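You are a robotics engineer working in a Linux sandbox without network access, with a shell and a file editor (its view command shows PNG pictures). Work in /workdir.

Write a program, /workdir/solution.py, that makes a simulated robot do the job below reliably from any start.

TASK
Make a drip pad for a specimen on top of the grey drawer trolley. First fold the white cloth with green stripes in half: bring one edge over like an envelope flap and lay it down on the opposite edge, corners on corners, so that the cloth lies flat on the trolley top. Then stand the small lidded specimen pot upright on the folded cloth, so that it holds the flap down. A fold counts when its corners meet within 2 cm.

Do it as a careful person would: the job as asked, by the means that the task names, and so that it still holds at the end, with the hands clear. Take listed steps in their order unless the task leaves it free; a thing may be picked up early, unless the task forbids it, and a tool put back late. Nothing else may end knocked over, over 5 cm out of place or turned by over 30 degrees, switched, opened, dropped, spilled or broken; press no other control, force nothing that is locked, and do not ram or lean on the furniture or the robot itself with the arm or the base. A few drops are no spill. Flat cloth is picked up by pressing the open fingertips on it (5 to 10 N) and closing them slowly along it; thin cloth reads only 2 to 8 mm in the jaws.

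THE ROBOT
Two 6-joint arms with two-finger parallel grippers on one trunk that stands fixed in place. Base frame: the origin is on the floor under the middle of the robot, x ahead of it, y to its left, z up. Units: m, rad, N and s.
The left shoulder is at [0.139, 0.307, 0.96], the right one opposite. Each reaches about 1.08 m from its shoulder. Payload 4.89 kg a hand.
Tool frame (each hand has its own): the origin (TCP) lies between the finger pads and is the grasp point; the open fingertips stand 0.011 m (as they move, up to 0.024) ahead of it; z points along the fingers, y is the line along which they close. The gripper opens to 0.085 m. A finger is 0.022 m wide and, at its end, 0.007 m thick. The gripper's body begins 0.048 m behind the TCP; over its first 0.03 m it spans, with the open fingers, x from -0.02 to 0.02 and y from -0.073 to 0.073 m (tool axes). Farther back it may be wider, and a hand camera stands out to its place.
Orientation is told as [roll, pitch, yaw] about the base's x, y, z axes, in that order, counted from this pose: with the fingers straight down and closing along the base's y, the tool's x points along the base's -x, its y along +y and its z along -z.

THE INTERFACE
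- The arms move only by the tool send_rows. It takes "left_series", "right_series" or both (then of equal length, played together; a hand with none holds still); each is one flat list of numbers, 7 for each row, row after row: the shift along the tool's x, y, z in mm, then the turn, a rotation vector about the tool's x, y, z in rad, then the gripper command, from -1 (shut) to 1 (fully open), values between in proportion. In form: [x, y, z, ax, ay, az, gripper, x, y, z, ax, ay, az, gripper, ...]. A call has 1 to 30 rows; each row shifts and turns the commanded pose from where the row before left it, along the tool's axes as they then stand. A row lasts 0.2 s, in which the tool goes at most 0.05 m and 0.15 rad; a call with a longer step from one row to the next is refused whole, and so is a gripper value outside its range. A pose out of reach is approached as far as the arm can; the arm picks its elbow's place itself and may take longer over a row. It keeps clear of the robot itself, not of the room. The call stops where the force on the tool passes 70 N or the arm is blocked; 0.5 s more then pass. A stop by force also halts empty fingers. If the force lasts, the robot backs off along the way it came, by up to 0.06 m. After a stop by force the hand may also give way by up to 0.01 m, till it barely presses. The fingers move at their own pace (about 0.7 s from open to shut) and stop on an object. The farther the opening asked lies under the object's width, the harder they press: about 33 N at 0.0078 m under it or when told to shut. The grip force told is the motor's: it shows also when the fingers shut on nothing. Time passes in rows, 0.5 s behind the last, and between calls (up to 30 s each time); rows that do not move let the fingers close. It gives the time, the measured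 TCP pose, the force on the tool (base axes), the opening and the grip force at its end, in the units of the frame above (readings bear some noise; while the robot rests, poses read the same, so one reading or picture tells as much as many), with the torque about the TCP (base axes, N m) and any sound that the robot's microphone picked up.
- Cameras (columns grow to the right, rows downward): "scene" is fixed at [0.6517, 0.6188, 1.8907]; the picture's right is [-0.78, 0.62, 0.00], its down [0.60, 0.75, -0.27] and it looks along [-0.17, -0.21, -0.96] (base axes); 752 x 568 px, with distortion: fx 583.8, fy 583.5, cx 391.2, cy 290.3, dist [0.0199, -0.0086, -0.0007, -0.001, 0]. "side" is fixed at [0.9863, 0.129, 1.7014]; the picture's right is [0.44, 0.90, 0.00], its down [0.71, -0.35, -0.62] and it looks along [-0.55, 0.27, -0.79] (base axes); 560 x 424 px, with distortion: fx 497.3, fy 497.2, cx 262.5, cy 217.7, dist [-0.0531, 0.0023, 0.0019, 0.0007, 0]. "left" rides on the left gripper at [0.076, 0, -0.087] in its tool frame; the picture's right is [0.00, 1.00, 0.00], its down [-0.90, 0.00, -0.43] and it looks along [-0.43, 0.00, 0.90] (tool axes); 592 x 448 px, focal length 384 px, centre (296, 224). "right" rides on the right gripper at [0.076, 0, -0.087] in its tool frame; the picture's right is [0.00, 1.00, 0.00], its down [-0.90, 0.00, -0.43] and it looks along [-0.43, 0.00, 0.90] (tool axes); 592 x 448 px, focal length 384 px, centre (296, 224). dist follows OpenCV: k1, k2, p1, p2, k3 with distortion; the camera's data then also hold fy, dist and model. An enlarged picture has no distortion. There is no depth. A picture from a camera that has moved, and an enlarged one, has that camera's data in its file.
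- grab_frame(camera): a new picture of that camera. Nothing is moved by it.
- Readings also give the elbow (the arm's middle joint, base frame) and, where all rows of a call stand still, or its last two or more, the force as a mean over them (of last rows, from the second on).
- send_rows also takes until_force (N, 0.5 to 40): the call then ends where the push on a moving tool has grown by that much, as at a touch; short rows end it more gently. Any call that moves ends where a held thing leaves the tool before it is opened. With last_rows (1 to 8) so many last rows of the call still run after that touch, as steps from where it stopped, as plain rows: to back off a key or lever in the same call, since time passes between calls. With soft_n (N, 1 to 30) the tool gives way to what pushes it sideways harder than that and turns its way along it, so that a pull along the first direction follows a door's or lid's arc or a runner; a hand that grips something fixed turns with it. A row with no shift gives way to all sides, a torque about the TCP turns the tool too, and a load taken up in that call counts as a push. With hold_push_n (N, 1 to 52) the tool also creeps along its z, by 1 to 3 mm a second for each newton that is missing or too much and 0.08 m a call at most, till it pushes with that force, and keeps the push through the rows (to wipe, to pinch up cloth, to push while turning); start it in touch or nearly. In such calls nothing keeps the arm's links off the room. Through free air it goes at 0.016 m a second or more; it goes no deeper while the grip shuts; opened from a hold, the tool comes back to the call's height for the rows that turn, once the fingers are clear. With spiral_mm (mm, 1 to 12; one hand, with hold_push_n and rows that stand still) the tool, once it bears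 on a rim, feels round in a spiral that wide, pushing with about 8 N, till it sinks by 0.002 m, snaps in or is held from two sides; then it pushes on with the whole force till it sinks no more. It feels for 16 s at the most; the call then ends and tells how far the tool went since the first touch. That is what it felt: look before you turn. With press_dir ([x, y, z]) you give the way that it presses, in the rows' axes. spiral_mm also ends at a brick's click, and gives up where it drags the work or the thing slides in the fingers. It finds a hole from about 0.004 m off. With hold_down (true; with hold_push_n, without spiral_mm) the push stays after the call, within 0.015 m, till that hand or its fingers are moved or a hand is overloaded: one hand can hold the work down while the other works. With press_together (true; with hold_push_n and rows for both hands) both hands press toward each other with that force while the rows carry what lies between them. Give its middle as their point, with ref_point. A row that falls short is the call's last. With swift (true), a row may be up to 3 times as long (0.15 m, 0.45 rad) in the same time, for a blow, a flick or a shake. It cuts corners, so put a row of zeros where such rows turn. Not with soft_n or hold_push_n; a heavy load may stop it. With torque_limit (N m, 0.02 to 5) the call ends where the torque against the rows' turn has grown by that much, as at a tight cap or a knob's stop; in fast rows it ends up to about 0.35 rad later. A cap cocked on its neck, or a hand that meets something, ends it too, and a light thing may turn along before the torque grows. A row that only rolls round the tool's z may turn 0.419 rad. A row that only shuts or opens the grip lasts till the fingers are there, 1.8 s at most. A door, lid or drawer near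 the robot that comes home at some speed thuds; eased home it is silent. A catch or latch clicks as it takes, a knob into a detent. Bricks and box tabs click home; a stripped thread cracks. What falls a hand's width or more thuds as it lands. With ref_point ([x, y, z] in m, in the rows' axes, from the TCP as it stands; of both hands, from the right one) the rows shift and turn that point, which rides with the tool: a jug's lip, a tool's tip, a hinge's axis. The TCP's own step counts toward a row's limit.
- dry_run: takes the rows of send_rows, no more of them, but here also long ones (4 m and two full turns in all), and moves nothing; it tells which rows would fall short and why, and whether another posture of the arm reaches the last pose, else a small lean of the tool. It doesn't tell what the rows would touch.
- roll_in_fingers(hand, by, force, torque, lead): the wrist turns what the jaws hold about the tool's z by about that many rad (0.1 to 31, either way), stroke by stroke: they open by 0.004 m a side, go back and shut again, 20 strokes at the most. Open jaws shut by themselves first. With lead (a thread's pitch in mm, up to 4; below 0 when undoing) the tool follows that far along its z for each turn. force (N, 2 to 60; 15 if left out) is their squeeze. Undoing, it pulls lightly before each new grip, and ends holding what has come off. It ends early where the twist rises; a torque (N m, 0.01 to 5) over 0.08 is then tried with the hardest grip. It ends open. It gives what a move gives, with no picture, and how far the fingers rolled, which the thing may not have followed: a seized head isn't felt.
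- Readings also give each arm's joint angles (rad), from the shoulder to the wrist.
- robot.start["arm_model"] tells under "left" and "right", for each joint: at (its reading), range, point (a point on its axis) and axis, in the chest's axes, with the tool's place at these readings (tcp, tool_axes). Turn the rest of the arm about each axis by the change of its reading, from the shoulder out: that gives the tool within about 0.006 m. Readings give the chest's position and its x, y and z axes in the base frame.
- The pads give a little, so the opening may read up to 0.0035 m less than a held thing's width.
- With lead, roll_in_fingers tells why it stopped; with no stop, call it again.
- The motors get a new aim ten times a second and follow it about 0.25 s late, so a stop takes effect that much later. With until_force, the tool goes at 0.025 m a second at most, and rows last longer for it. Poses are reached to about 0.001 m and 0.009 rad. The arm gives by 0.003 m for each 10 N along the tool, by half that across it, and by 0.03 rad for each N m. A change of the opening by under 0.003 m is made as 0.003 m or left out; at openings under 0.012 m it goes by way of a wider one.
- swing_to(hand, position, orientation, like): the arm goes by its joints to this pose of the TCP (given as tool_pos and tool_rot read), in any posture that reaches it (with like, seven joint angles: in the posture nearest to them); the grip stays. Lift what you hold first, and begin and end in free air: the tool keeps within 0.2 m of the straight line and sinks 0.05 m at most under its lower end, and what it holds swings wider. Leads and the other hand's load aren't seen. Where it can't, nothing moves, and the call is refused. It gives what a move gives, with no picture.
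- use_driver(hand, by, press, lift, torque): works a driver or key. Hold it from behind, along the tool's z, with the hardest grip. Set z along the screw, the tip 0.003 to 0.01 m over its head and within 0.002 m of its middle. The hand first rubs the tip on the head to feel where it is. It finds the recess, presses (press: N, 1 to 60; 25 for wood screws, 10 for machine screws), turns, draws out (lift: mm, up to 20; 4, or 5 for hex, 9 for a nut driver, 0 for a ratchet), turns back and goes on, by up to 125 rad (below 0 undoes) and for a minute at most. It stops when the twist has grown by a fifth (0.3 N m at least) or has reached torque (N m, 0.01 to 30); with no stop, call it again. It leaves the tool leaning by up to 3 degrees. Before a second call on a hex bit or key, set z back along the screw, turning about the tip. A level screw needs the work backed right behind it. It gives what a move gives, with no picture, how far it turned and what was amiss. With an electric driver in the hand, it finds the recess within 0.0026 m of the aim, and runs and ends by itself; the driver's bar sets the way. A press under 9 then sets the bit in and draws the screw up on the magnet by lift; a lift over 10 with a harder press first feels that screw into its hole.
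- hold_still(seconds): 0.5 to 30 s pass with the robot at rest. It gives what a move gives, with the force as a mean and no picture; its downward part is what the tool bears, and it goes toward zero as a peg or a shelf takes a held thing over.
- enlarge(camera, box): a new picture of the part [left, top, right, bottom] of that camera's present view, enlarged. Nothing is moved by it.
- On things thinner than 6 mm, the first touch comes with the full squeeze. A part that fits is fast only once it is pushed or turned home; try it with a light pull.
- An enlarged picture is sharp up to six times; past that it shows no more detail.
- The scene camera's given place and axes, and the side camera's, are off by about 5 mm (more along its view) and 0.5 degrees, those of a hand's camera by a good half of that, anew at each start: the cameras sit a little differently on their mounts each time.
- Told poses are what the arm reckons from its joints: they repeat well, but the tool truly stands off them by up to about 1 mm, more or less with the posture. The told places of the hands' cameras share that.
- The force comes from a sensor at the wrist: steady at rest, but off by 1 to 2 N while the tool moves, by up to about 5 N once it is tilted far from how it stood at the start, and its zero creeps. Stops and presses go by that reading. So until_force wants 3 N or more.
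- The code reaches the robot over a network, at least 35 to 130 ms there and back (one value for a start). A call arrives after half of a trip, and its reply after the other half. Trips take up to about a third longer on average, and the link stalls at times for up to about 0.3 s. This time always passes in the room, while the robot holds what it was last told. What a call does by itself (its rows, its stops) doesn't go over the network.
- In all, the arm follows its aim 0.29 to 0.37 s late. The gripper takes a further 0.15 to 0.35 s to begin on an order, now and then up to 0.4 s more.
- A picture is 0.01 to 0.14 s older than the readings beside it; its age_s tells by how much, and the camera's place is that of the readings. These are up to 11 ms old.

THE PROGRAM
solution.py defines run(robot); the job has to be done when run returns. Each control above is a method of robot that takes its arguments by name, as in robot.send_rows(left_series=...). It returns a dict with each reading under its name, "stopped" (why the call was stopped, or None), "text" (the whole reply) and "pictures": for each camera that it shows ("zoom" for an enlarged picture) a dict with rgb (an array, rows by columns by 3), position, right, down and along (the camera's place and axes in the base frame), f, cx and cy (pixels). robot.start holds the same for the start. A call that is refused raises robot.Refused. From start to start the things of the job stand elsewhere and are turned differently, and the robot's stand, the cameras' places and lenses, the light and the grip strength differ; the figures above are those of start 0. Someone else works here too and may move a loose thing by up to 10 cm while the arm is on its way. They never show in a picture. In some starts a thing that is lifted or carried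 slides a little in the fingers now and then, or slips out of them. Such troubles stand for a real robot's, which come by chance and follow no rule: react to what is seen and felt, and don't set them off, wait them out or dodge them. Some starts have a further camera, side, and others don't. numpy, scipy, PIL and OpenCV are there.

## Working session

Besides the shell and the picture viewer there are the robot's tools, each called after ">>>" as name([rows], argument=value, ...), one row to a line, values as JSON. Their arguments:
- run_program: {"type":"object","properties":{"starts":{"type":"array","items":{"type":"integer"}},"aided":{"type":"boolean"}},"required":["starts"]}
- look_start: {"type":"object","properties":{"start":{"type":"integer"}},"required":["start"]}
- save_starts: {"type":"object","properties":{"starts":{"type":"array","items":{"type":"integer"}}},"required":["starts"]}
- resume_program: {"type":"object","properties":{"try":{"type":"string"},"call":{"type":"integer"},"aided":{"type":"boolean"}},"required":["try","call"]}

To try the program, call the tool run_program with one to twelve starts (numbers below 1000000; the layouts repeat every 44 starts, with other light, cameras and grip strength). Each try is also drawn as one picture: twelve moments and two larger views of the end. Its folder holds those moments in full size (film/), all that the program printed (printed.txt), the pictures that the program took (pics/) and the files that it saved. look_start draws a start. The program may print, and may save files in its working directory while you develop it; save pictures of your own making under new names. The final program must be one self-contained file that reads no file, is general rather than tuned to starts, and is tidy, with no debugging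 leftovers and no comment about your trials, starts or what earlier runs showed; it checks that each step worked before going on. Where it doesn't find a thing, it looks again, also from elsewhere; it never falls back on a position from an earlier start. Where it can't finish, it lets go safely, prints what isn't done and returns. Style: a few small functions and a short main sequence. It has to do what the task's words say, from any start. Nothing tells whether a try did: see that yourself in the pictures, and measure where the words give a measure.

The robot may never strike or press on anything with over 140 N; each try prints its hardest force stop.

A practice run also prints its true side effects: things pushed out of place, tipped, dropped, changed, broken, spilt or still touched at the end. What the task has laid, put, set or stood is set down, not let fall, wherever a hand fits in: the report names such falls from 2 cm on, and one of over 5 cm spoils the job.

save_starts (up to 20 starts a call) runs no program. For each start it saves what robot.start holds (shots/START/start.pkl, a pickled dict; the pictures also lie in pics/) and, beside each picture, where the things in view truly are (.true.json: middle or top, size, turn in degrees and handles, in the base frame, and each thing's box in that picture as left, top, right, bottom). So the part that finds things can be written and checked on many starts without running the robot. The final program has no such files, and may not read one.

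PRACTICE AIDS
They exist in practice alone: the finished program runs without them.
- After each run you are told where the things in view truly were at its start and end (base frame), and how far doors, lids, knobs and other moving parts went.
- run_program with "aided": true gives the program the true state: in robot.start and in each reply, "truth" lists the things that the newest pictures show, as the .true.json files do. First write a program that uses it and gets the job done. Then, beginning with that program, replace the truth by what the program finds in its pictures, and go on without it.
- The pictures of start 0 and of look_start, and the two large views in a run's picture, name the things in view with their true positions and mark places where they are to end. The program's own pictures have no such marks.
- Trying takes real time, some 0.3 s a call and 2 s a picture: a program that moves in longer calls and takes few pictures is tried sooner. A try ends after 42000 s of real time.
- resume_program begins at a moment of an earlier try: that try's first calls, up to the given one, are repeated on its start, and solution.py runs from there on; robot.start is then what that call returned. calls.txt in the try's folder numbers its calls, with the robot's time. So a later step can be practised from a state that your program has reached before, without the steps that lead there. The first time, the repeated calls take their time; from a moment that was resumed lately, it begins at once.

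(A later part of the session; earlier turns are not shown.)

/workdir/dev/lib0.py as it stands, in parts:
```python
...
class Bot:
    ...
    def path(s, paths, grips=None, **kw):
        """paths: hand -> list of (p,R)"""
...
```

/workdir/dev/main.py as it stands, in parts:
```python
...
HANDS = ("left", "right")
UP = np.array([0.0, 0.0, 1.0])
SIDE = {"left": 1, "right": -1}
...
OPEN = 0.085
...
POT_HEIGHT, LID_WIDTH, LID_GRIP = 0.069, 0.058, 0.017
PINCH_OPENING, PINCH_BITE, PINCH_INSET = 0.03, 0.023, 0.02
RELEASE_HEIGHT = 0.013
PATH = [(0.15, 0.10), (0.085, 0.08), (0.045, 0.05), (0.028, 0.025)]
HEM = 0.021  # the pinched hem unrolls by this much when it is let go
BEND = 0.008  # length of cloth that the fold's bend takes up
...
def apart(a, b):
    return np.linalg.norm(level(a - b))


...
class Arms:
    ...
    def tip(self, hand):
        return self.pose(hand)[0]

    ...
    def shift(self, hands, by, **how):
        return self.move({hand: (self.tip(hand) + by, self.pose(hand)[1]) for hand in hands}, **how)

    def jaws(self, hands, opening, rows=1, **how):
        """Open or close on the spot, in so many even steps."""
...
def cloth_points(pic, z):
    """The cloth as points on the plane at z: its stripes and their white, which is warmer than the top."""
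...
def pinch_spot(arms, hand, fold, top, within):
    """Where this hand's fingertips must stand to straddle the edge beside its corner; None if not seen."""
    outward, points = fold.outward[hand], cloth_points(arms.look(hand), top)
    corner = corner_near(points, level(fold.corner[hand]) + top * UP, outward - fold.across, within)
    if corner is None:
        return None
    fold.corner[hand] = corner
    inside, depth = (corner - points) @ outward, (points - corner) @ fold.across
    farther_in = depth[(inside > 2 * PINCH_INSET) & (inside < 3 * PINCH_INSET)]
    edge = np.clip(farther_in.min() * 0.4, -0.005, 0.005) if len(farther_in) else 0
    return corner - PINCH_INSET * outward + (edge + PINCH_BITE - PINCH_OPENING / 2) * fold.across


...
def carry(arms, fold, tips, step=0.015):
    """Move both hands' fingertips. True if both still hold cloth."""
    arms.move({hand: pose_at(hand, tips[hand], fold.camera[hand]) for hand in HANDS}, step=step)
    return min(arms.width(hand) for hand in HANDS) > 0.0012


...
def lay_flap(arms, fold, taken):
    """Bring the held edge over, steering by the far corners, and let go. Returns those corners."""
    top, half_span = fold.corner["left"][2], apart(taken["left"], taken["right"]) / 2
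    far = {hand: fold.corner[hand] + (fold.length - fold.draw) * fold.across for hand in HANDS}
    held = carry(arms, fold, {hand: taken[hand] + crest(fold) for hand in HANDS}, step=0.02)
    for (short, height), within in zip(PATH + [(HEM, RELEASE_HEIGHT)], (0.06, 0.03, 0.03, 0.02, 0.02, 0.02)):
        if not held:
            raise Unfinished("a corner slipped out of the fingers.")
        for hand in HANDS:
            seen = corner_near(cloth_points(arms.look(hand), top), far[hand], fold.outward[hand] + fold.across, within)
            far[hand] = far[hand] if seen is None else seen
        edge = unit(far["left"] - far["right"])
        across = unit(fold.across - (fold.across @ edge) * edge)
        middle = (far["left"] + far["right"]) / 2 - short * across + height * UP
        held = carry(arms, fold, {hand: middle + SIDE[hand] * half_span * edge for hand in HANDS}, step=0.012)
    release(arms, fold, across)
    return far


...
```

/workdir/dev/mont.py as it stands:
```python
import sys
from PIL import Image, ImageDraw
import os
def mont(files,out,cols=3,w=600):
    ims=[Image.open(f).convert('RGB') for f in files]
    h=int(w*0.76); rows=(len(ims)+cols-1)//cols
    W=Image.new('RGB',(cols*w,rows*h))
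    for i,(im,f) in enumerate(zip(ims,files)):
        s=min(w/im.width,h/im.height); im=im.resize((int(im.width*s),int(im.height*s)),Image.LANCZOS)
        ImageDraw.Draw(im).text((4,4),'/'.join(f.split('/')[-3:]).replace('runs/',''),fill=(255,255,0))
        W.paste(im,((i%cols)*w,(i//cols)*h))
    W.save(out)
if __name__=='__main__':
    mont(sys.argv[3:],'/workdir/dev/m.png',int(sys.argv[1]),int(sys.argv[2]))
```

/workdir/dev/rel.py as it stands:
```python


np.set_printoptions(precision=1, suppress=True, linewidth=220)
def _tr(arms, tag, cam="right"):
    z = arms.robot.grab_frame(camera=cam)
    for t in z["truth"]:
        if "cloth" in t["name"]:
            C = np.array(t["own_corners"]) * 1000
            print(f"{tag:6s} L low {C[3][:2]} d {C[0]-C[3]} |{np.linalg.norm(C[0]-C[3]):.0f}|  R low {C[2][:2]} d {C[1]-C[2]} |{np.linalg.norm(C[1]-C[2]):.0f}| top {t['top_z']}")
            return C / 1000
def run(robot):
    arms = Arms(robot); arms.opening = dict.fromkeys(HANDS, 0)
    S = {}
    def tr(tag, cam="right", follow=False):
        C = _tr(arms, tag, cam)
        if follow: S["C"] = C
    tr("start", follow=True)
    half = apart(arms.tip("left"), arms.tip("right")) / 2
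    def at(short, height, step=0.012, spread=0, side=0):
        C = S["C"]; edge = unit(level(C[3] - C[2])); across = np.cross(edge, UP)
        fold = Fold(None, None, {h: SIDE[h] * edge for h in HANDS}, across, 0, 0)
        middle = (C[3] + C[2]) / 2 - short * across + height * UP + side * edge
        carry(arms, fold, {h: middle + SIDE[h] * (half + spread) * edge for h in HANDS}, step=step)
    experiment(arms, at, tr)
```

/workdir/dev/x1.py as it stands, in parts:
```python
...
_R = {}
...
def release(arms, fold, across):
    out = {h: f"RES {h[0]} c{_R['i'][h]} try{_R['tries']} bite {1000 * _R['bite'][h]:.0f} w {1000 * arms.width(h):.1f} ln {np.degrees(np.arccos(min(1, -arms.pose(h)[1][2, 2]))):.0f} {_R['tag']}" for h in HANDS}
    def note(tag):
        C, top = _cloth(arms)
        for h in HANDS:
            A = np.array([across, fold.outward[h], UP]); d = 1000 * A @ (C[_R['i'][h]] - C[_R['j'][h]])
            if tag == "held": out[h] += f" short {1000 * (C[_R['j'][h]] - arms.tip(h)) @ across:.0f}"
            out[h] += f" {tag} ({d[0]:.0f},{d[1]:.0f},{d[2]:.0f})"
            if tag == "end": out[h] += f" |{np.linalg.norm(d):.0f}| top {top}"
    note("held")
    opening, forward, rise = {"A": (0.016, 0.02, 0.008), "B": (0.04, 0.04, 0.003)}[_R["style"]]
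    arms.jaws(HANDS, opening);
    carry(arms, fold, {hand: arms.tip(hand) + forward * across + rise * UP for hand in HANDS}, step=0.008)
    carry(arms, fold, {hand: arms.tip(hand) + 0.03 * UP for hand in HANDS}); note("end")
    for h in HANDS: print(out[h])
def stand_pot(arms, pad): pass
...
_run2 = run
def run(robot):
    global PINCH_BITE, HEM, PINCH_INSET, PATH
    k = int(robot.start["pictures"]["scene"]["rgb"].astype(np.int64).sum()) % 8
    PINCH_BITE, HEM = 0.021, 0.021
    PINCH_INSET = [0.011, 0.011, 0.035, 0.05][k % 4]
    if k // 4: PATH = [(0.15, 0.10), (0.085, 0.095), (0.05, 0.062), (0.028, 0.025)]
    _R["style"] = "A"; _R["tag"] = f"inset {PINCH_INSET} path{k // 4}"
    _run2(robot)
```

>>> run_program(starts=[1,3,5,7,8,9,11,12,14,16,19,20], aided=true)

```text
start 1: the program ran to its end; ended at 50 s after 42 calls; force stops 0; side effects: none; picture: runs/012_start1/film.png
truly, at the start (base frame, m): cleaning cloth middle [0.763, -0.091, 0.916], its own corners [[0.602, 0.062, 0.917], [0.611, -0.24, 0.918], [0.914, -0.238, 0.917], [0.906, 0.064, 0.917]], 100% lying open; sample trolley top top [0.762, -0.09, 0.915], turned -90.0 degrees; urine pot middle [0.76, -0.315, 0.949], turned 0.0 degrees; top sample trolley drawer middle [0.656, -0.09, 0.783], slid to 0.0 (shut 0.0, open 0.355)
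truly, at the end (base frame, m): cleaning cloth middle [0.691, -0.106, 0.917], its own corners [[0.743, 0.052, 0.927], [0.768, -0.238, 0.922], [0.782, -0.246, 0.917], [0.747, 0.055, 0.916]], 52% lying open; sample trolley top top [0.762, -0.09, 0.915], turned -90.0 degrees; urine pot middle [0.76, -0.315, 0.949], turned 0.0 degrees
truly, parts that move: top sample trolley drawer slides from 0 (shut) to 355 (open) mm: 0 at the start, 0 to 0 on the way, 0 at the end; second sample trolley drawer slides from 0 (shut) to 355 (open) mm: 0 at the start, 0 to 0 on the way, 0 at the end
RES l c0 try1 bite 19 w 2.1 ln 0 inset 0.011 path0 short 24 held (-24,-5,8) end (-4,-3,11) |12| top 0.93
RES r c1 try1 bite 25 w 2.5 ln 0 inset 0.011 path0 short 26 held (-27,-10,22) end (-13,-8,5) |16| top 0.93
The pot stands on the folded cloth.

start 3: the program ran to its end; ended at 47 s after 47 calls; force stops 0; side effects: none; picture: runs/012_start3/film.png
truly, at the start (base frame, m): cleaning cloth middle [0.763, -0.028, 0.916], its own corners [[0.602, 0.125, 0.917], [0.611, -0.177, 0.918], [0.914, -0.175, 0.917], [0.906, 0.127, 0.917]], 100% lying open; sample trolley top top [0.762, -0.027, 0.915], turned -90.0 degrees; urine pot middle [0.76, -0.252, 0.949], turned 0.0 degrees
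truly, at the end (base frame, m): cleaning cloth middle [0.71, -0.035, 0.917], its own corners [[0.781, 0.119, 0.923], [0.789, -0.176, 0.935], [0.792, -0.177, 0.916], [0.762, 0.125, 0.916]], 50% lying open; sample trolley top top [0.762, -0.027, 0.915], turned -90.0 degrees; urine pot middle [0.76, -0.252, 0.949], turned 0.0 degrees
truly, parts that move: top sample trolley drawer slides from 0 (shut) to 355 (open) mm: 0 at the start, 0 to 0 on the way, 0 at the end; second sample trolley drawer slides from 0 (shut) to 355 (open) mm: 0 at the start, 0 to 0 on the way, 0 at the end
RES l c0 try1 bite 24 w 2.4 ln 0 inset 0.035 path0 short 22 held (-25,-11,24) end (18,-6,7) |21| top 0.935
RES r c1 try1 bite 30 w 5.3 ln 0 inset 0.035 path0 short 22 held (-30,0,14) end (-3,-1,19) |19| top 0.935
The pot stands on the folded cloth.

start 5: the program ran to its end; ended at 47 s after 42 calls; force stops 0; side effects: none; picture: runs/012_start5/film.png
truly, at the start (base frame, m): cleaning cloth middle [0.878, 0.024, 0.916], its own corners [[0.717, 0.177, 0.917], [0.726, -0.125, 0.918], [1.029, -0.123, 0.917], [1.021, 0.179, 0.917]], 100% lying open; sample trolley top top [0.877, 0.025, 0.915], turned -90.0 degrees; urine pot middle [0.875, -0.2, 0.949], turned 0.0 degrees; cool box lid middle [0.749, 0.67, 1.175], turned to -0.0 degrees (shut 0.0, open 105.0); cool box middle [0.75, 0.67, 0.994], turned -90.0 degrees; top sample trolley drawer middle [0.771, 0.025, 0.783], slid to 0.0 (shut 0.0, open 0.355)
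truly, at the end (base frame, m): cleaning cloth middle [0.812, 0.008, 0.917], its own corners [[0.873, 0.169, 0.924], [0.899, -0.13, 0.928], [0.901, -0.13, 0.917], [0.857, 0.17, 0.916]], 52% lying open; sample trolley top top [0.877, 0.025, 0.915], turned -90.0 degrees; urine pot middle [0.875, -0.2, 0.949], turned 0.0 degrees
truly, parts that move: cool box lid turns from 0 (shut) to 105 (open) degrees: -0 at the start, -0 to -0 on the way, -0 at the end; top sample trolley drawer slides from 0 (shut) to 355 (open) mm: 0 at the start, 0 to 0 on the way, 0 at the end; second sample trolley drawer slides from 0 (shut) to 355 (open) mm: 0 at the start, 0 to 0 on the way, 0 at the end
RES l c0 try1 bite 22 w 2.3 ln 3 inset 0.011 path0 short 19 held (-19,-7,17) end (16,-1,8) |18| top 0.932
RES r c1 try1 bite 27 w 2.3 ln 8 inset 0.011 path0 short 27 held (-35,-2,6) end (-2,-0,11) |11| top 0.932
The pot stands on the folded cloth.

start 7: the program ran to its end; ended at 55 s after 42 calls; force stops 0; side effects: none; picture: runs/012_start7/film.png
truly, at the start (base frame, m): cleaning cloth middle [0.763, 0.098, 0.916], its own corners [[0.602, 0.251, 0.917], [0.611, -0.051, 0.918], [0.914, -0.049, 0.917], [0.906, 0.253, 0.917]], 100% lying open; sample trolley top top [0.762, 0.099, 0.915], turned -90.0 degrees; urine pot middle [0.76, -0.126, 0.949], turned 0.0 degrees; cool box lid middle [0.749, 0.67, 1.175], turned to -0.0 degrees (shut 0.0, open 105.0); cool box middle [0.75, 0.67, 0.994], turned -90.0 degrees; top sample trolley drawer middle [0.656, 0.099, 0.783], slid to 0.0 (shut 0.0, open 0.355); cool box handle middle [0.886, 0.673, 1.074], turned to -96.0 degrees (shut -96.0, open 96.0)
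truly, at the end (base frame, m): cleaning cloth middle [0.689, 0.11, 0.917], its own corners [[0.739, 0.266, 0.926], [0.767, -0.032, 0.918], [0.779, -0.033, 0.917], [0.753, 0.269, 0.917]], 54% lying open; sample trolley top top [0.762, 0.099, 0.915], turned -90.0 degrees; urine pot middle [0.76, -0.126, 0.949], turned 0.0 degrees
truly, parts that move: cool box lid turns from 0 (shut) to 105 (open) degrees: -0 at the start, -0 to -0 on the way, -0 at the end; top sample trolley drawer slides from 0 (shut) to 355 (open) mm: 0 at the start, 0 to 0 on the way, 0 at the end; cool box handle turns from -96 (shut) to 96 (open) degrees: -96 at the start, -96 to -96 on the way, -96 at the end; second sample trolley drawer slides from 0 (shut) to 355 (open) mm: 0 at the start, 0 to 0 on the way, 0 at the end
RES l c0 try1 bite 21 w 2.4 ln 0 inset 0.011 path0 short 25 held (-24,-4,12) end (-14,-3,9) |17| top 0.929
RES r c1 try1 bite 24 w 1.6 ln 0 inset 0.011 path0 short 21 held (-21,-1,14) end (-12,-1,1) |12| top 0.929
The pot stands on the folded cloth.

start 8: the program ran to its end; ended at 45 s after 47 calls; force stops 0; side effects: none; picture: runs/012_start8/film.png
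truly, at the start (base frame, m): cleaning cloth middle [0.786, -0.026, 0.916], its own corners [[0.625, 0.127, 0.917], [0.634, -0.175, 0.918], [0.937, -0.173, 0.917], [0.929, 0.129, 0.917]], 100% lying open; sample trolley top top [0.785, -0.025, 0.915], turned -90.0 degrees; urine pot middle [0.783, -0.25, 0.949], turned 0.0 degrees; top sample trolley drawer middle [0.679, -0.025, 0.783], slid to 0.0 (shut 0.0, open 0.355)
truly, at the end (base frame, m): cleaning cloth middle [0.704, -0.025, 0.917], its own corners [[0.782, 0.126, 0.923], [0.784, -0.168, 0.926], [0.776, -0.171, 0.916], [0.763, 0.131, 0.916]], 51% lying open; sample trolley top top [0.785, -0.025, 0.915], turned -90.0 degrees; urine pot middle [0.783, -0.25, 0.949], turned 0.0 degrees; cool box lid middle [0.699, 0.62, 1.175], turned to -0.0 degrees (shut 0.0, open 105.0)
truly, parts that move: top sample trolley drawer slides from 0 (shut) to 355 (open) mm: 0 at the start, 0 to 0 on the way, 0 at the end; cool box lid turns from 0 (shut) to 105 (open) degrees: -0 at the start, -0 to -0 on the way, -0 at the end; second sample trolley drawer slides from 0 (shut) to 355 (open) mm: 0 at the start, 0 to 0 on the way, 0 at the end
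RES l c0 try1 bite 25 w 2.0 ln 0 inset 0.035 path1 short 24 held (-27,-9,24) end (19,-5,7) |21| top 0.931
RES r c1 try1 bite 27 w 2.4 ln 0 inset 0.035 path1 short 17 held (-30,-5,19) end (8,-3,10) |13| top 0.931
The pot stands on the folded cloth.

start 9: the program ran to its end; ended at 45 s after 42 calls; force stops 0; side effects: none; picture: runs/012_start9/film.png
truly, at the start (base frame, m): cleaning cloth middle [0.757, 0.024, 0.916], its own corners [[0.596, 0.177, 0.917], [0.605, -0.125, 0.918], [0.908, -0.123, 0.917], [0.9, 0.179, 0.917]], 100% lying open; sample trolley top top [0.756, 0.025, 0.915], turned -90.0 degrees; urine pot middle [0.754, -0.2, 0.949], turned 0.0 degrees; top sample trolley drawer middle [0.65, 0.025, 0.783], slid to 0.0 (shut 0.0, open 0.355)
truly, at the end (base frame, m): cleaning cloth middle [0.729, 0.013, 0.917], its own corners [[0.787, 0.173, 0.925], [0.812, -0.121, 0.927], [0.821, -0.122, 0.917], [0.771, 0.176, 0.916]], 51% lying open; sample trolley top top [0.756, 0.025, 0.915], turned -90.0 degrees; urine pot middle [0.754, -0.2, 0.949], turned 0.0 degrees; cool box lid middle [0.699, 0.67, 1.175], turned to -0.0 degrees (shut 0.0, open 105.0)
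truly, parts that move: top sample trolley drawer slides from 0 (shut) to 355 (open) mm: 0 at the start, 0 to 0 on the way, 0 at the end; second sample trolley drawer slides from 0 (shut) to 355 (open) mm: 0 at the start, 0 to 0 on the way, 0 at the end; cool box lid turns from 0 (shut) to 105 (open) degrees: -0 at the start, -0 to -0 on the way, -0 at the end
RES l c0 try1 bite 23 w 2.3 ln 0 inset 0.035 path0 short 18 held (-21,-4,13) end (15,-4,9) |18| top 0.932
RES r c1 try1 bite 25 w 2.3 ln 0 inset 0.035 path0 short 30 held (-35,-2,19) end (-9,-1,10) |13| top 0.932
The pot stands on the folded cloth.

start 11: the program ran to its end; ended at 54 s after 42 calls; force stops 0; side effects: none; picture: runs/012_start11/film.png
truly, at the start (base frame, m): cleaning cloth middle [0.846, -0.026, 0.916], its own corners [[0.685, 0.127, 0.917], [0.694, -0.175, 0.918], [0.997, -0.173, 0.917], [0.989, 0.129, 0.917]], 100% lying open; sample trolley top top [0.845, -0.025, 0.915], turned -90.0 degrees; urine pot middle [0.843, -0.25, 0.949], turned 0.0 degrees
truly, at the end (base frame, m): cleaning cloth middle [0.767, -0.031, 0.917], its own corners [[0.853, 0.114, 0.916], [0.844, -0.176, 0.927], [0.837, -0.179, 0.917], [0.832, 0.123, 0.916]], 51% lying open; sample trolley top top [0.845, -0.025, 0.915], turned -90.0 degrees; urine pot middle [0.843, -0.25, 0.949], turned 0.0 degrees
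truly, parts that move: top sample trolley drawer slides from 0 (shut) to 355 (open) mm: 0 at the start, 0 to 0 on the way, 0 at the end; second sample trolley drawer slides from 0 (shut) to 355 (open) mm: 0 at the start, 0 to 0 on the way, 0 at the end
RES l c0 try1 bite 26 w 2.4 ln 4 inset 0.05 path0 short 21 held (-15,-8,27) end (21,-10,0) |23| top 0.931
RES r c1 try1 bite 26 w 2.4 ln 1 inset 0.05 path0 short 20 held (-47,-16,8) end (7,-3,10) |13| top 0.931
Not done: the corners miss each other by about 0.022 m.
The pot stands on the folded cloth.

start 12: the program ran to its end; ended at 48 s after 42 calls; force stops 0; side effects: none; picture: runs/012_start12/film.png
truly, at the start (base frame, m): cleaning cloth middle [0.813, 0.076, 0.916], its own corners [[0.652, 0.229, 0.917], [0.661, -0.073, 0.918], [0.964, -0.071, 0.917], [0.956, 0.231, 0.917]], 100% lying open; sample trolley top top [0.812, 0.077, 0.915], turned -90.0 degrees; urine pot middle [0.81, -0.148, 0.949], turned 0.0 degrees; top sample trolley drawer middle [0.706, 0.077, 0.783], slid to 0.0 (shut 0.0, open 0.355)
truly, at the end (base frame, m): cleaning cloth middle [0.734, 0.074, 0.918], its own corners [[0.81, 0.22, 0.937], [0.811, -0.069, 0.918], [0.806, -0.074, 0.917], [0.799, 0.229, 0.916]], 51% lying open; sample trolley top top [0.812, 0.077, 0.915], turned -90.0 degrees; urine pot middle [0.81, -0.148, 0.949], turned 0.0 degrees
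truly, parts that move: top sample trolley drawer slides from 0 (shut) to 355 (open) mm: 0 at the start, 0 to 0 on the way, 0 at the end; second sample trolley drawer slides from 0 (shut) to 355 (open) mm: 0 at the start, 0 to 0 on the way, 0 at the end
RES l c0 try1 bite 28 w 2.4 ln 0 inset 0.05 path1 short 20 held (-32,-11,14) end (11,-9,21) |25| top 0.937
RES r c1 try1 bite 21 w 1.9 ln 3 inset 0.05 path1 short 23 held (2,-20,12) end (5,-5,1) |7| top 0.937
Not done: the corners miss each other by about 0.022 m.
The pot stands on the folded cloth.

start 14: the program ran to its end; ended at 48 s after 42 calls; force stops 0; side effects: none; picture: runs/012_start14/film.png
truly, at the start (base frame, m): cleaning cloth middle [0.881, 0.024, 0.916], its own corners [[0.72, 0.177, 0.917], [0.729, -0.125, 0.918], [1.032, -0.123, 0.917], [1.024, 0.179, 0.917]], 100% lying open; sample trolley top top [0.88, 0.025, 0.915], turned -90.0 degrees; urine pot middle [0.878, -0.2, 0.949], turned 0.0 degrees
truly, at the end (base frame, m): cleaning cloth middle [0.813, 0.019, 0.917], its own corners [[0.887, 0.169, 0.918], [0.89, -0.123, 0.918], [0.89, -0.127, 0.916], [0.878, 0.175, 0.917]], 52% lying open; sample trolley top top [0.88, 0.025, 0.915], turned -90.0 degrees; urine pot middle [0.878, -0.2, 0.949], turned 0.0 degrees
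truly, parts that move: top sample trolley drawer slides from 0 (shut) to 355 (open) mm: 0 at the start, 0 to 0 on the way, 0 at the end
RES l c0 try1 bite 21 w 2.0 ln 5 inset 0.011 path0 short 22 held (-23,-3,17) end (9,-6,1) |11| top 0.931
RES r c1 try1 bite 20 w 2.0 ln 7 inset 0.011 path0 short 25 held (-27,-8,26) end (0,-4,2) |4| top 0.931
The pot stands on the folded cloth.

start 16: the program ran to its end; ended at 47 s after 42 calls; force stops 0; side effects: none; picture: runs/012_start16/film.png
truly, at the start (base frame, m): cleaning cloth middle [0.763, -0.118, 0.916], its own corners [[0.602, 0.035, 0.917], [0.611, -0.267, 0.918], [0.914, -0.265, 0.917], [0.906, 0.037, 0.917]], 100% lying open; sample trolley top top [0.762, -0.117, 0.915], turned -90.0 degrees; urine pot middle [0.76, -0.342, 0.949], turned 0.0 degrees
truly, at the end (base frame, m): cleaning cloth middle [0.687, -0.123, 0.917], its own corners [[0.769, 0.026, 0.921], [0.764, -0.268, 0.927], [0.762, -0.269, 0.917], [0.749, 0.033, 0.916]], 51% lying open; sample trolley top top [0.762, -0.117, 0.915], turned -90.0 degrees; urine pot middle [0.76, -0.342, 0.949], turned 0.0 degrees; cool box lid middle [0.749, 0.62, 1.175], turned to -0.0 degrees (shut 0.0, open 105.0)
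truly, parts that move: cool box lid turns from 0 (shut) to 105 (open) degrees: -0 at the start, -0 to -0 on the way, -0 at the end; top sample trolley drawer slides from 0 (shut) to 355 (open) mm: 0 at the start, 0 to 0 on the way, 0 at the end; second sample trolley drawer slides from 0 (shut) to 355 (open) mm: 0 at the start, 0 to 0 on the way, 0 at the end
RES l c0 try1 bite 25 w 2.5 ln 0 inset 0.05 path1 short 22 held (-27,-11,35) end (20,-7,5) |22| top 0.932
RES r c1 try1 bite 25 w 2.5 ln 1 inset 0.05 path1 short 23 held (-51,-11,10) end (2,-1,10) |10| top 0.932
Not done: the corners miss each other by about 0.022 m.
The pot stands on the folded cloth.

start 19: the program ran to its end; ended at 47 s after 42 calls; force stops 0; side effects: none; picture: runs/012_start19/film.png
truly, at the start (base frame, m): cleaning cloth middle [0.875, 0.074, 0.916], its own corners [[0.714, 0.227, 0.917], [0.723, -0.075, 0.918], [1.026, -0.073, 0.917], [1.018, 0.229, 0.917]], 100% lying open; sample trolley top top [0.874, 0.075, 0.915], turned -90.0 degrees; urine pot middle [0.872, -0.15, 0.949], turned 0.0 degrees
truly, at the end (base frame, m): cleaning cloth middle [0.8, 0.062, 0.917], its own corners [[0.866, 0.215, 0.925], [0.873, -0.074, 0.931], [0.881, -0.08, 0.917], [0.854, 0.222, 0.917]], 51% lying open; sample trolley top top [0.874, 0.075, 0.915], turned -90.0 degrees; urine pot middle [0.872, -0.15, 0.949], turned 0.0 degrees
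truly, parts that move: top sample trolley drawer slides from 0 (shut) to 355 (open) mm: 0 at the start, 0 to 0 on the way, 0 at the end; second sample trolley drawer slides from 0 (shut) to 355 (open) mm: 0 at the start, 0 to 0 on the way, 0 at the end
RES l c0 try1 bite 23 w 2.9 ln 0 inset 0.011 path0 short 20 held (-19,-7,12) end (11,-7,8) |16| top 0.932
RES r c1 try1 bite 24 w 2.9 ln 9 inset 0.011 path0 short 24 held (-26,-2,18) end (-8,-6,14) |17| top 0.932
The pot stands on the folded cloth.

start 20: the program ran to its end; ended at 49 s after 47 calls; force stops 0; side effects: none; picture: runs/012_start20/film.png
truly, at the start (base frame, m): cleaning cloth middle [0.893, 0.074, 0.916], its own corners [[0.732, 0.227, 0.917], [0.741, -0.075, 0.918], [1.044, -0.073, 0.917], [1.036, 0.229, 0.917]], 100% lying open; sample trolley top top [0.892, 0.075, 0.915], turned -90.0 degrees; urine pot middle [0.89, -0.15, 0.949], turned 0.0 degrees
truly, at the end (base frame, m): cleaning cloth middle [0.811, 0.073, 0.917], its own corners [[0.881, 0.225, 0.927], [0.888, -0.07, 0.926], [0.889, -0.072, 0.917], [0.871, 0.23, 0.916]], 52% lying open; sample trolley top top [0.892, 0.075, 0.915], turned -90.0 degrees; urine pot middle [0.89, -0.15, 0.949], turned 0.0 degrees
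truly, parts that move: top sample trolley drawer slides from 0 (shut) to 355 (open) mm: 0 at the start, 0 to 0 on the way, 0 at the end; second sample trolley drawer slides from 0 (shut) to 355 (open) mm: 0 at the start, 0 to 0 on the way, 0 at the end
RES l c0 try1 bite 26 w 2.3 ln 3 inset 0.035 path0 short 20 held (-23,-3,14) end (10,-5,11) |16| top 0.932
RES r c1 try1 bite 25 w 2.3 ln 11 inset 0.035 path0 short 22 held (-36,-5,12) end (-1,-2,9) |9| top 0.932
The pot stands on the folded cloth.
```

```bash
cd /workdir && cat > dev/a1.py <<'EOF'
import sys,re,glob,json; sys.path.insert(0,'dev')
from main import *
np.set_printoptions(precision=0,suppress=True,linewidth=200)
def load(f):
    j=json.load(open(f[:-4]+'.json')); p={k:(np.array(v) if isinstance(v,list) else v) for k,v in j.items()}
    p['rgb']=cv2.imread(f)[...,::-1]; return p
if __name__=='__main__':
  for d in sorted(glob.glob('runs/012_*')+glob.glob('runs/011_*')):
    res=[l for l in open(d+'/printed.txt') if l.startswith('RES')]
    if not res or '|276|' in res[0]: continue
    for h,l in zip(HANDS,res):
        fs=sorted(glob.glob(d+f'/pics/*_{h}.png'))
        n=5 if '012' in d else 4
        extra=({'left':3,'right':1} if '012' in d else {'left':4,'right':1})[h]
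        use=fs[-extra-n+1:-extra]+fs[-1:]
        out=[]
        for f in use:
            p=load(f); P=cloth_points(p,0.917); o=np.array([0,SIDE[h],0]); a=np.array([1,0,0])
            c=P[np.argmax(P@(o+a))]
            Q=cloth_points(p,0.922); b=Q[np.argmax(Q@(0.5*o-a))]
            out.append(1000*apart(b,c))
        e=re.search(r'end \((.*?)\)',l).group(1)
        print(d[5:],h[0],np.array(out),'end',e, re.search(r'short \S+',l).group(0))
EOF
cat runs/012_start1/pics/004_*.json | head -c 600; echo; python3 dev/a1.py
```

```text
{"position": [0.4232, -0.2444, 1.3151], "right": [-0.4327, 0.9016, -0.0006], "down": [0.6076, 0.2921, 0.7386], "along": [0.6661, 0.3191, -0.6742], "f": 383.9, "cx": 296.0, "cy": 224.0, "age_s": 0.034}
011_start11 l [141. 130. 132. 159.] end 24,-4,9 short 20
011_start11 r [145. 136. 136. 137.] end 1,-5,15 short 21
011_start12 l [140. 132. 132. 155.] end 21,-3,9 short 20
011_start12 r [151. 143. 135. 142.] end -3,-10,18 short 22
011_start14 l [132. 128. 128. 154.] end 23,-5,9 short 20
011_start14 r [151. 142. 121. 155.] end 14,0,0 short 20
011_start16 l [144. 140. 135. 154.] end 13,-0,9 short 15
011_start16 r [146. 137. 132. 152.] end 13,-2,2 short 14
011_start19 l [140. 128. 132. 161.] end 29,-4,9 short 20
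011_start19 r [148. 138. 122. 149.] end 3,-4,15 short 20
011_start20 l [138. 122. 125. 160.] end 34,-5,9 short 21
011_start20 r [145. 138. 124. 151.] end 6,-3,16 short 21
011_start5 l [130. 127. 128. 168.] end 40,-9,3 short 19
011_start5 r [151. 143. 124. 157.] end 13,-1,7 short 15
011_start7 l [129. 127. 130. 162.] end 36,-10,0 short 20
011_start7 r [151. 147. 135. 154.] end 13,-3,0 short 19
011_start8 l [128. 118. 119. 170.] end 52,-13,-1 short 16
011_start8 r [151. 145. 131. 158.] end 16,4,4 short 11
011_start9 l [119. 121. 123. 168.] end 47,-17,0 short 14
011_start9 r [153. 146. 126. 158.] end 15,-0,0 short 12
012_start1 l [192. 152. 148. 142. 146.] end -4,-3,11 short 24
012_start1 r [174. 158. 150. 140. 148.] end -13,-8,5 short 26
012_start11 l [189. 146. 141. 124. 159.] end 21,-10,0 short 21
012_start11 r [216. 155. 145. 123. 152.] end 7,-3,10 short 20
012_start12 l [198. 150. 136. 127. 154.] end 11,-9,21 short 20
012_start12 r [160. 164. 150. 118. 148.] end 5,-5,1 short 23
012_start14 l [179. 136. 138. 138. 147.] end 9,-6,1 short 22
012_start14 r [188. 153. 150. 129. 149.] end 0,-4,2 short 25
012_start16 l [170. 152. 141. 128. 159.] end 20,-7,5 short 22
012_start16 r [210. 158. 144. 128. 150.] end 2,-1,10 short 23
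012_start19 l [180. 137. 139. 143. 151.] end 11,-7,8 short 20
012_start19 r [180. 151. 147. 125. 148.] end -8,-6,14 short 24
012_start20 l [175. 144. 140. 129. 151.] end 10,-5,11 short 20
012_start20 r [170. 152. 145. 114. 145.] end -1,-2,9 short 22
012_start3 l [182. 142. 138. 135. 157.] end 18,-6,7 short 22
012_start3 r [160. 152. 146. 134. 147.] end -3,-1,19 short 22
012_start5 l [185. 141. 142. 139. 155.] end 16,-1,8 short 19
012_start5 r [177. 159. 150. 135. 151.] end -2,-0,11 short 27
012_start7 l [184. 147. 149. 144. 148.] end -14,-3,9 short 25
012_start7 r [195. 157. 157. 137. 155.] end -12,-1,1 short 21
012_start8 l [167. 140. 131. 135. 154.] end 19,-5,7 short 24
012_start8 r [172. 154. 149. 131. 156.] end 8,-3,10 short 17
012_start9 l [182. 147. 138. 135. 155.] end 15,-4,9 short 18
012_start9 r [160. 162. 153. 140. 149.] end -9,-1,10 short 30
```

```bash
cd /workdir && tail -22 runs/012_start19/log.txt | grep -E "^ *#" | cut -c1-150; cat > dev/x.py <<'EOF'
def experiment(arms, at, tr):
    arms.opening = dict.fromkeys(HANDS, 0.0)
    at(0.035, 0.05, 0.02); tr("over")
    at(0.03, 0.012, 0.02); tr("low")
    at(0.008, 0.006, 0.006); tr("slide")
    arms.shift(HANDS, -0.015 * UP, step=0.004, until_force=4); tr("press")
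    print([arms.tip(h) * 1000 for h in HANDS])
    arms.jaws(HANDS, 0, rows=4, hold_push_n=8); tr("push")
    at(0.008, 0.05); tr("lift")
    arms.opening = dict.fromkeys(HANDS, OPEN)
    at(0.07, 0.12, 0.03); tr("look", "left"); tr("look")
EOF
cat dev/main.py dev/rel.py dev/x.py > solution.py
```

```text
    #32 t=36.2  L [0.835 0.206 0.929] ln0 F[ 0. -0.  0.] w2.9 el1.26 R [ 0.856 -0.066  0.929] ln9 F[-0.  1.  0.] w2.9 el1.23
    #33 grab_frame {'camera': 'left'}
    #34 t=37.8  L [0.834 0.207 0.929] ln0 F[0. 0. 0.] w15.7 el1.26 R [ 0.856 -0.066  0.929] ln9 F[0. 0. 0.] w15.7 el1.23
    #35 t=39.2  L [0.854 0.208 0.937] ln3 F[-0.  0. -0.] w15.7 el1.25 R [ 0.876 -0.065  0.937] ln12 F[ 0. -0.  0.] w15.7 el1.22
    #36 t=40.5  L [0.854 0.208 0.967] ln5 F[-0.  0. -0.] w15.7 el1.26 R [ 0.876 -0.065  0.967] ln13 F[ 0. -0.  0.] w15.7 el1.23
    #37 grab_frame {'camera': 'left'}
    #38 t=42.8  L [0.779 0.208 1.036] ln0 F[0. 1. 0.] w85.1 el1.31 R [ 0.802 -0.068  1.036] ln8 F[ 0.  0. -0.] w85.1 el1.28
    #39 grab_frame {'camera': 'left'}
    #40 grab_frame {'camera': 'right'}
#41 t=46.7  L [0.42  0.33  1.216] ln0 F[-0.  0.  1.] w85.1 el1.36 R [ 0.418 -0.329  1.216] ln0 F[-0.  0. -0.] w85.1 el1.36
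#42 grab_frame {'camera': 'scene'}
```

>>> resume_program(try="012_start19", call=36, aided=true)

```text
start 19: the program ran to its end; ended at 52 s after 16 calls; force stops 0; side effects: none; picture: runs/013_start19/film.png
truly, at the start (base frame, m): cleaning cloth middle [0.875, 0.074, 0.916], its own corners [[0.714, 0.227, 0.917], [0.723, -0.075, 0.918], [1.026, -0.073, 0.917], [1.018, 0.229, 0.917]], 100% lying open; sample trolley top top [0.874, 0.075, 0.915], turned -90.0 degrees; urine pot middle [0.872, -0.15, 0.949], turned 0.0 degrees
truly, at the end (base frame, m): cleaning cloth middle [0.8, 0.062, 0.917], its own corners [[0.866, 0.215, 0.925], [0.884, -0.079, 0.918], [0.882, -0.079, 0.916], [0.854, 0.222, 0.917]], 51% lying open; sample trolley top top [0.874, 0.075, 0.915], turned -90.0 degrees; urine pot middle [0.872, -0.15, 0.949], turned 0.0 degrees
truly, parts that move: top sample trolley drawer slides from 0 (shut) to 355 (open) mm: 0 at the start, 0 to 0 on the way, 0 at the end; second sample trolley drawer slides from 0 (shut) to 355 (open) mm: 0 at the start, 0 to 0 on the way, 0 at the end
start  L low [854. 222.] d [12. -7.  8.] |16|  R low [881. -80.] d [-8.  6. 14.] |17| top 0.932
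over   L low [854. 222.] d [12. -7.  8.] |16|  R low [881. -80.] d [-8.  6. 14.] |17| top 0.932
low    L low [854. 222.] d [12. -7.  8.] |16|  R low [881. -80.] d [-8.  6. 14.] |17| top 0.932
slide  L low [854. 222.] d [12. -7.  8.] |16|  R low [881. -80.] d [2. 2. 0.] |3| top 0.932
press  L low [854. 222.] d [11. -7.  8.] |15|  R low [881. -80.] d [ 3. -1.  1.] |3| top 0.932
[array([847.7, 206.5, 916.8]), array([871.3, -65.6, 918.3])]
push   L low [854. 222.] d [11. -7.  8.] |15|  R low [882. -79.] d [ 3. -1.  2.] |4| top 0.932
lift   L low [854. 222.] d [12. -7.  8.] |16|  R low [882. -79.] d [2. 0. 2.] |3| top 0.932
look   L low [854. 222.] d [12. -7.  8.] |16|  R low [882. -79.] d [2. 0. 2.] |3| top 0.932
look   L low [854. 222.] d [12. -7.  8.] |16|  R low [882. -79.] d [2. 0. 2.] |3| top 0.932
```

```bash
cd /workdir && python3 dev/mont.py 4 480 runs/013_start19/pics/0[4-9]*.png
```

```text
(no output)
```

View /workdir/dev/m.png

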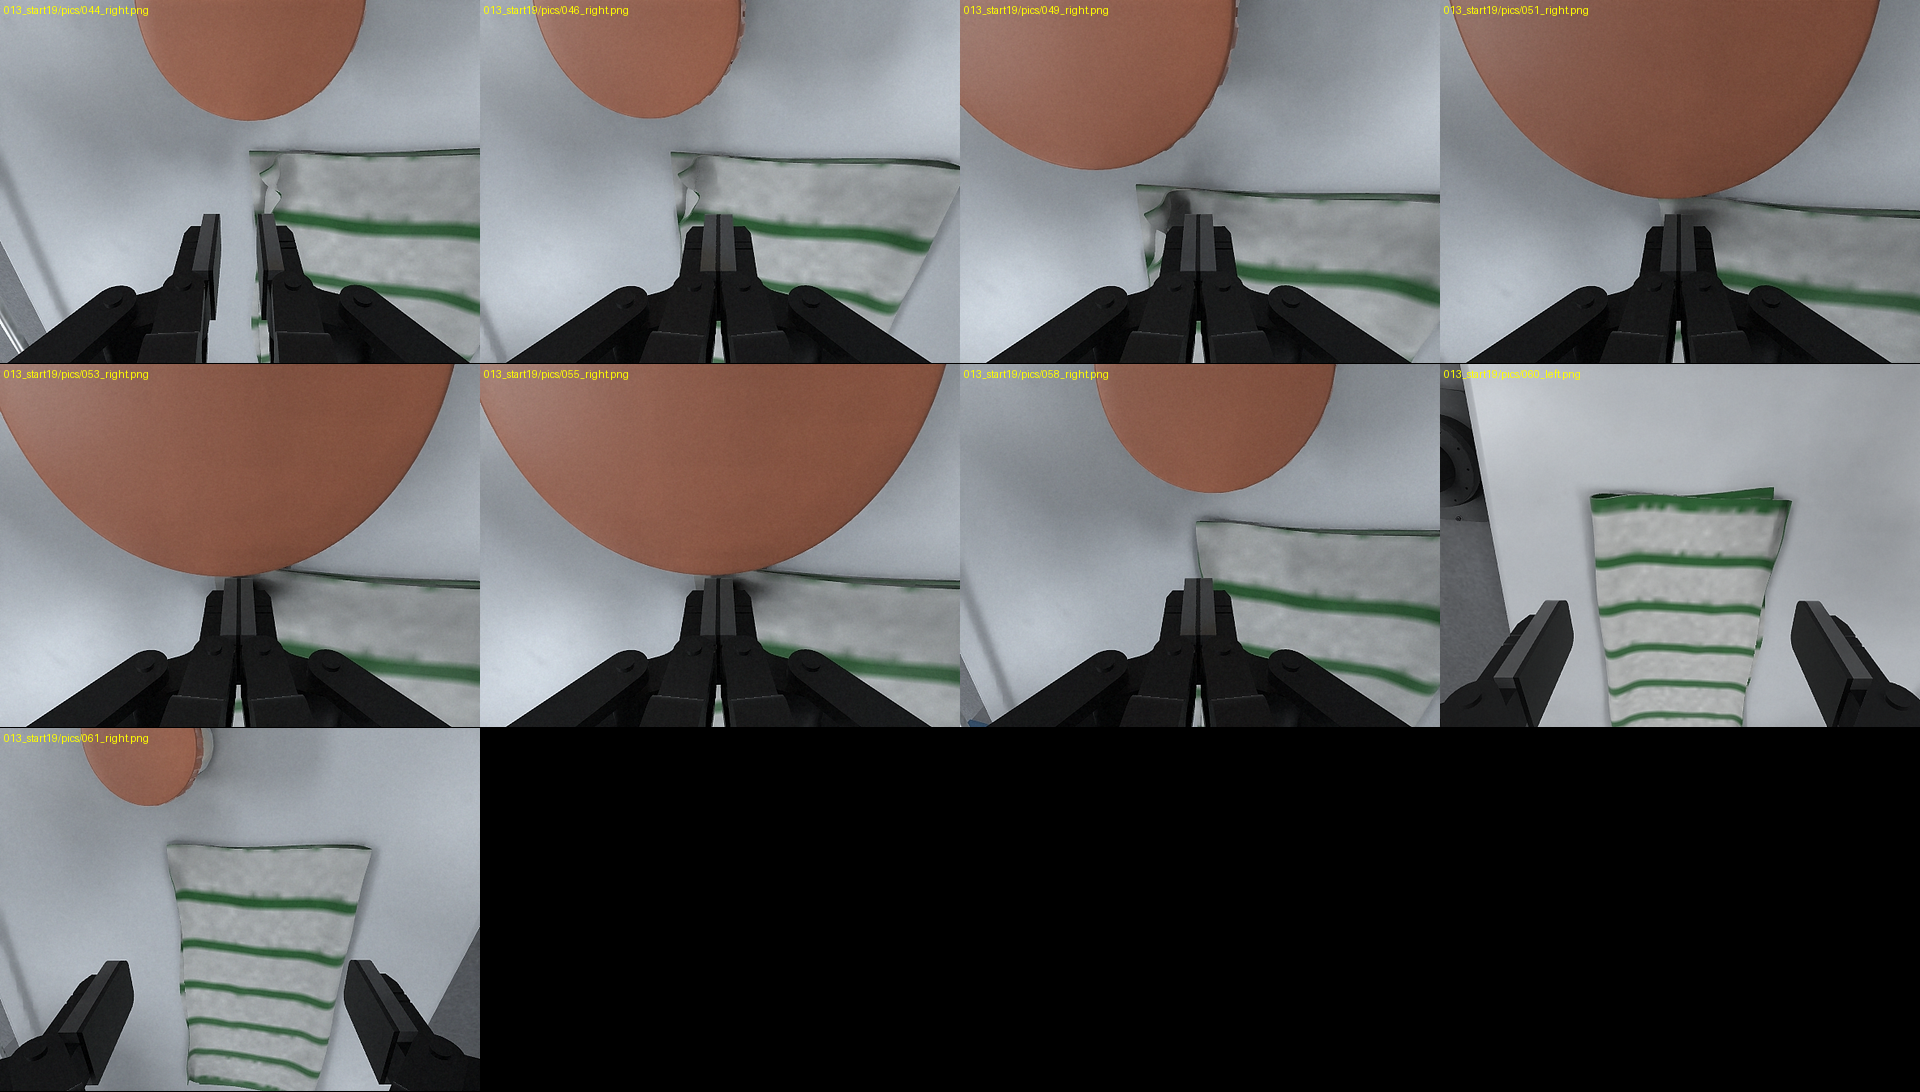

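```bash
cd /workdir && python3 - <<'EOF'
s=open('dev/main.py').read()
s=s.replace("PINCH_OPENING, PINCH_BITE, PINCH_INSET = 0.03, 0.023, 0.02","PINCH_OPENING, PINCH_BITE, PINCH_INSET = 0.03, 0.021, 0.012")
s=s.replace("(inside > 2 * PINCH_INSET) & (inside < 3 * PINCH_INSET)","(inside > 0.04) & (inside < 0.06)").replace("farther_in.min() * 0.4,","farther_in.min() * PINCH_INSET / 0.05,")
s=s.replace("- short * across + height * UP\n","- short * across + SHEAR * edge + height * UP\n").replace("RELEASE_HEIGHT = 0.013\n","RELEASE_HEIGHT = 0.013\nSHEAR = 0.004\n")
open('dev/main.py','w').write(s)
x=open('dev/x1.py').read()
x=x.replace('''note("end")
''','''note("wiped")
    far = {h: start[h] + HEM * across - RELEASE_HEIGHT * UP + 0.002 * fold.outward[h] for h in HANDS}
    arms.opening = dict.fromkeys(HANDS, 0.0)
    for short, height, step in ((0.04, 0.04, 0.02), (0.035, 0.012, 0.012), (0.015, _R["h"], 0.006), (-0.018, _R["h"] - 0.001, 0.006), (-0.018, 0.04, 0.02)):
        carry(arms, fold, {h: far[h] - short * across + height * UP for h in HANDS}, step=step)
    note("end")
''').replace('''    note("held")
''','''    note("held"); start = {h: arms.tip(h) for h in HANDS}
''')
x=x[:x.index("    k = int(")]+'''    k = int(robot.start["pictures"]["scene"]["rgb"].astype(np.int64).sum()) % 2
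    _R["h"] = [0.006, 0.004][k]
    _R["style"] = "A"; _R["tag"] = f"h {_R['h']}"
    _run2(robot)
'''
open('dev/x1.py','w').write(x)
EOF
cat dev/main.py dev/dbg.py dev/x1.py > solution.py
```

```text
(no output)
```

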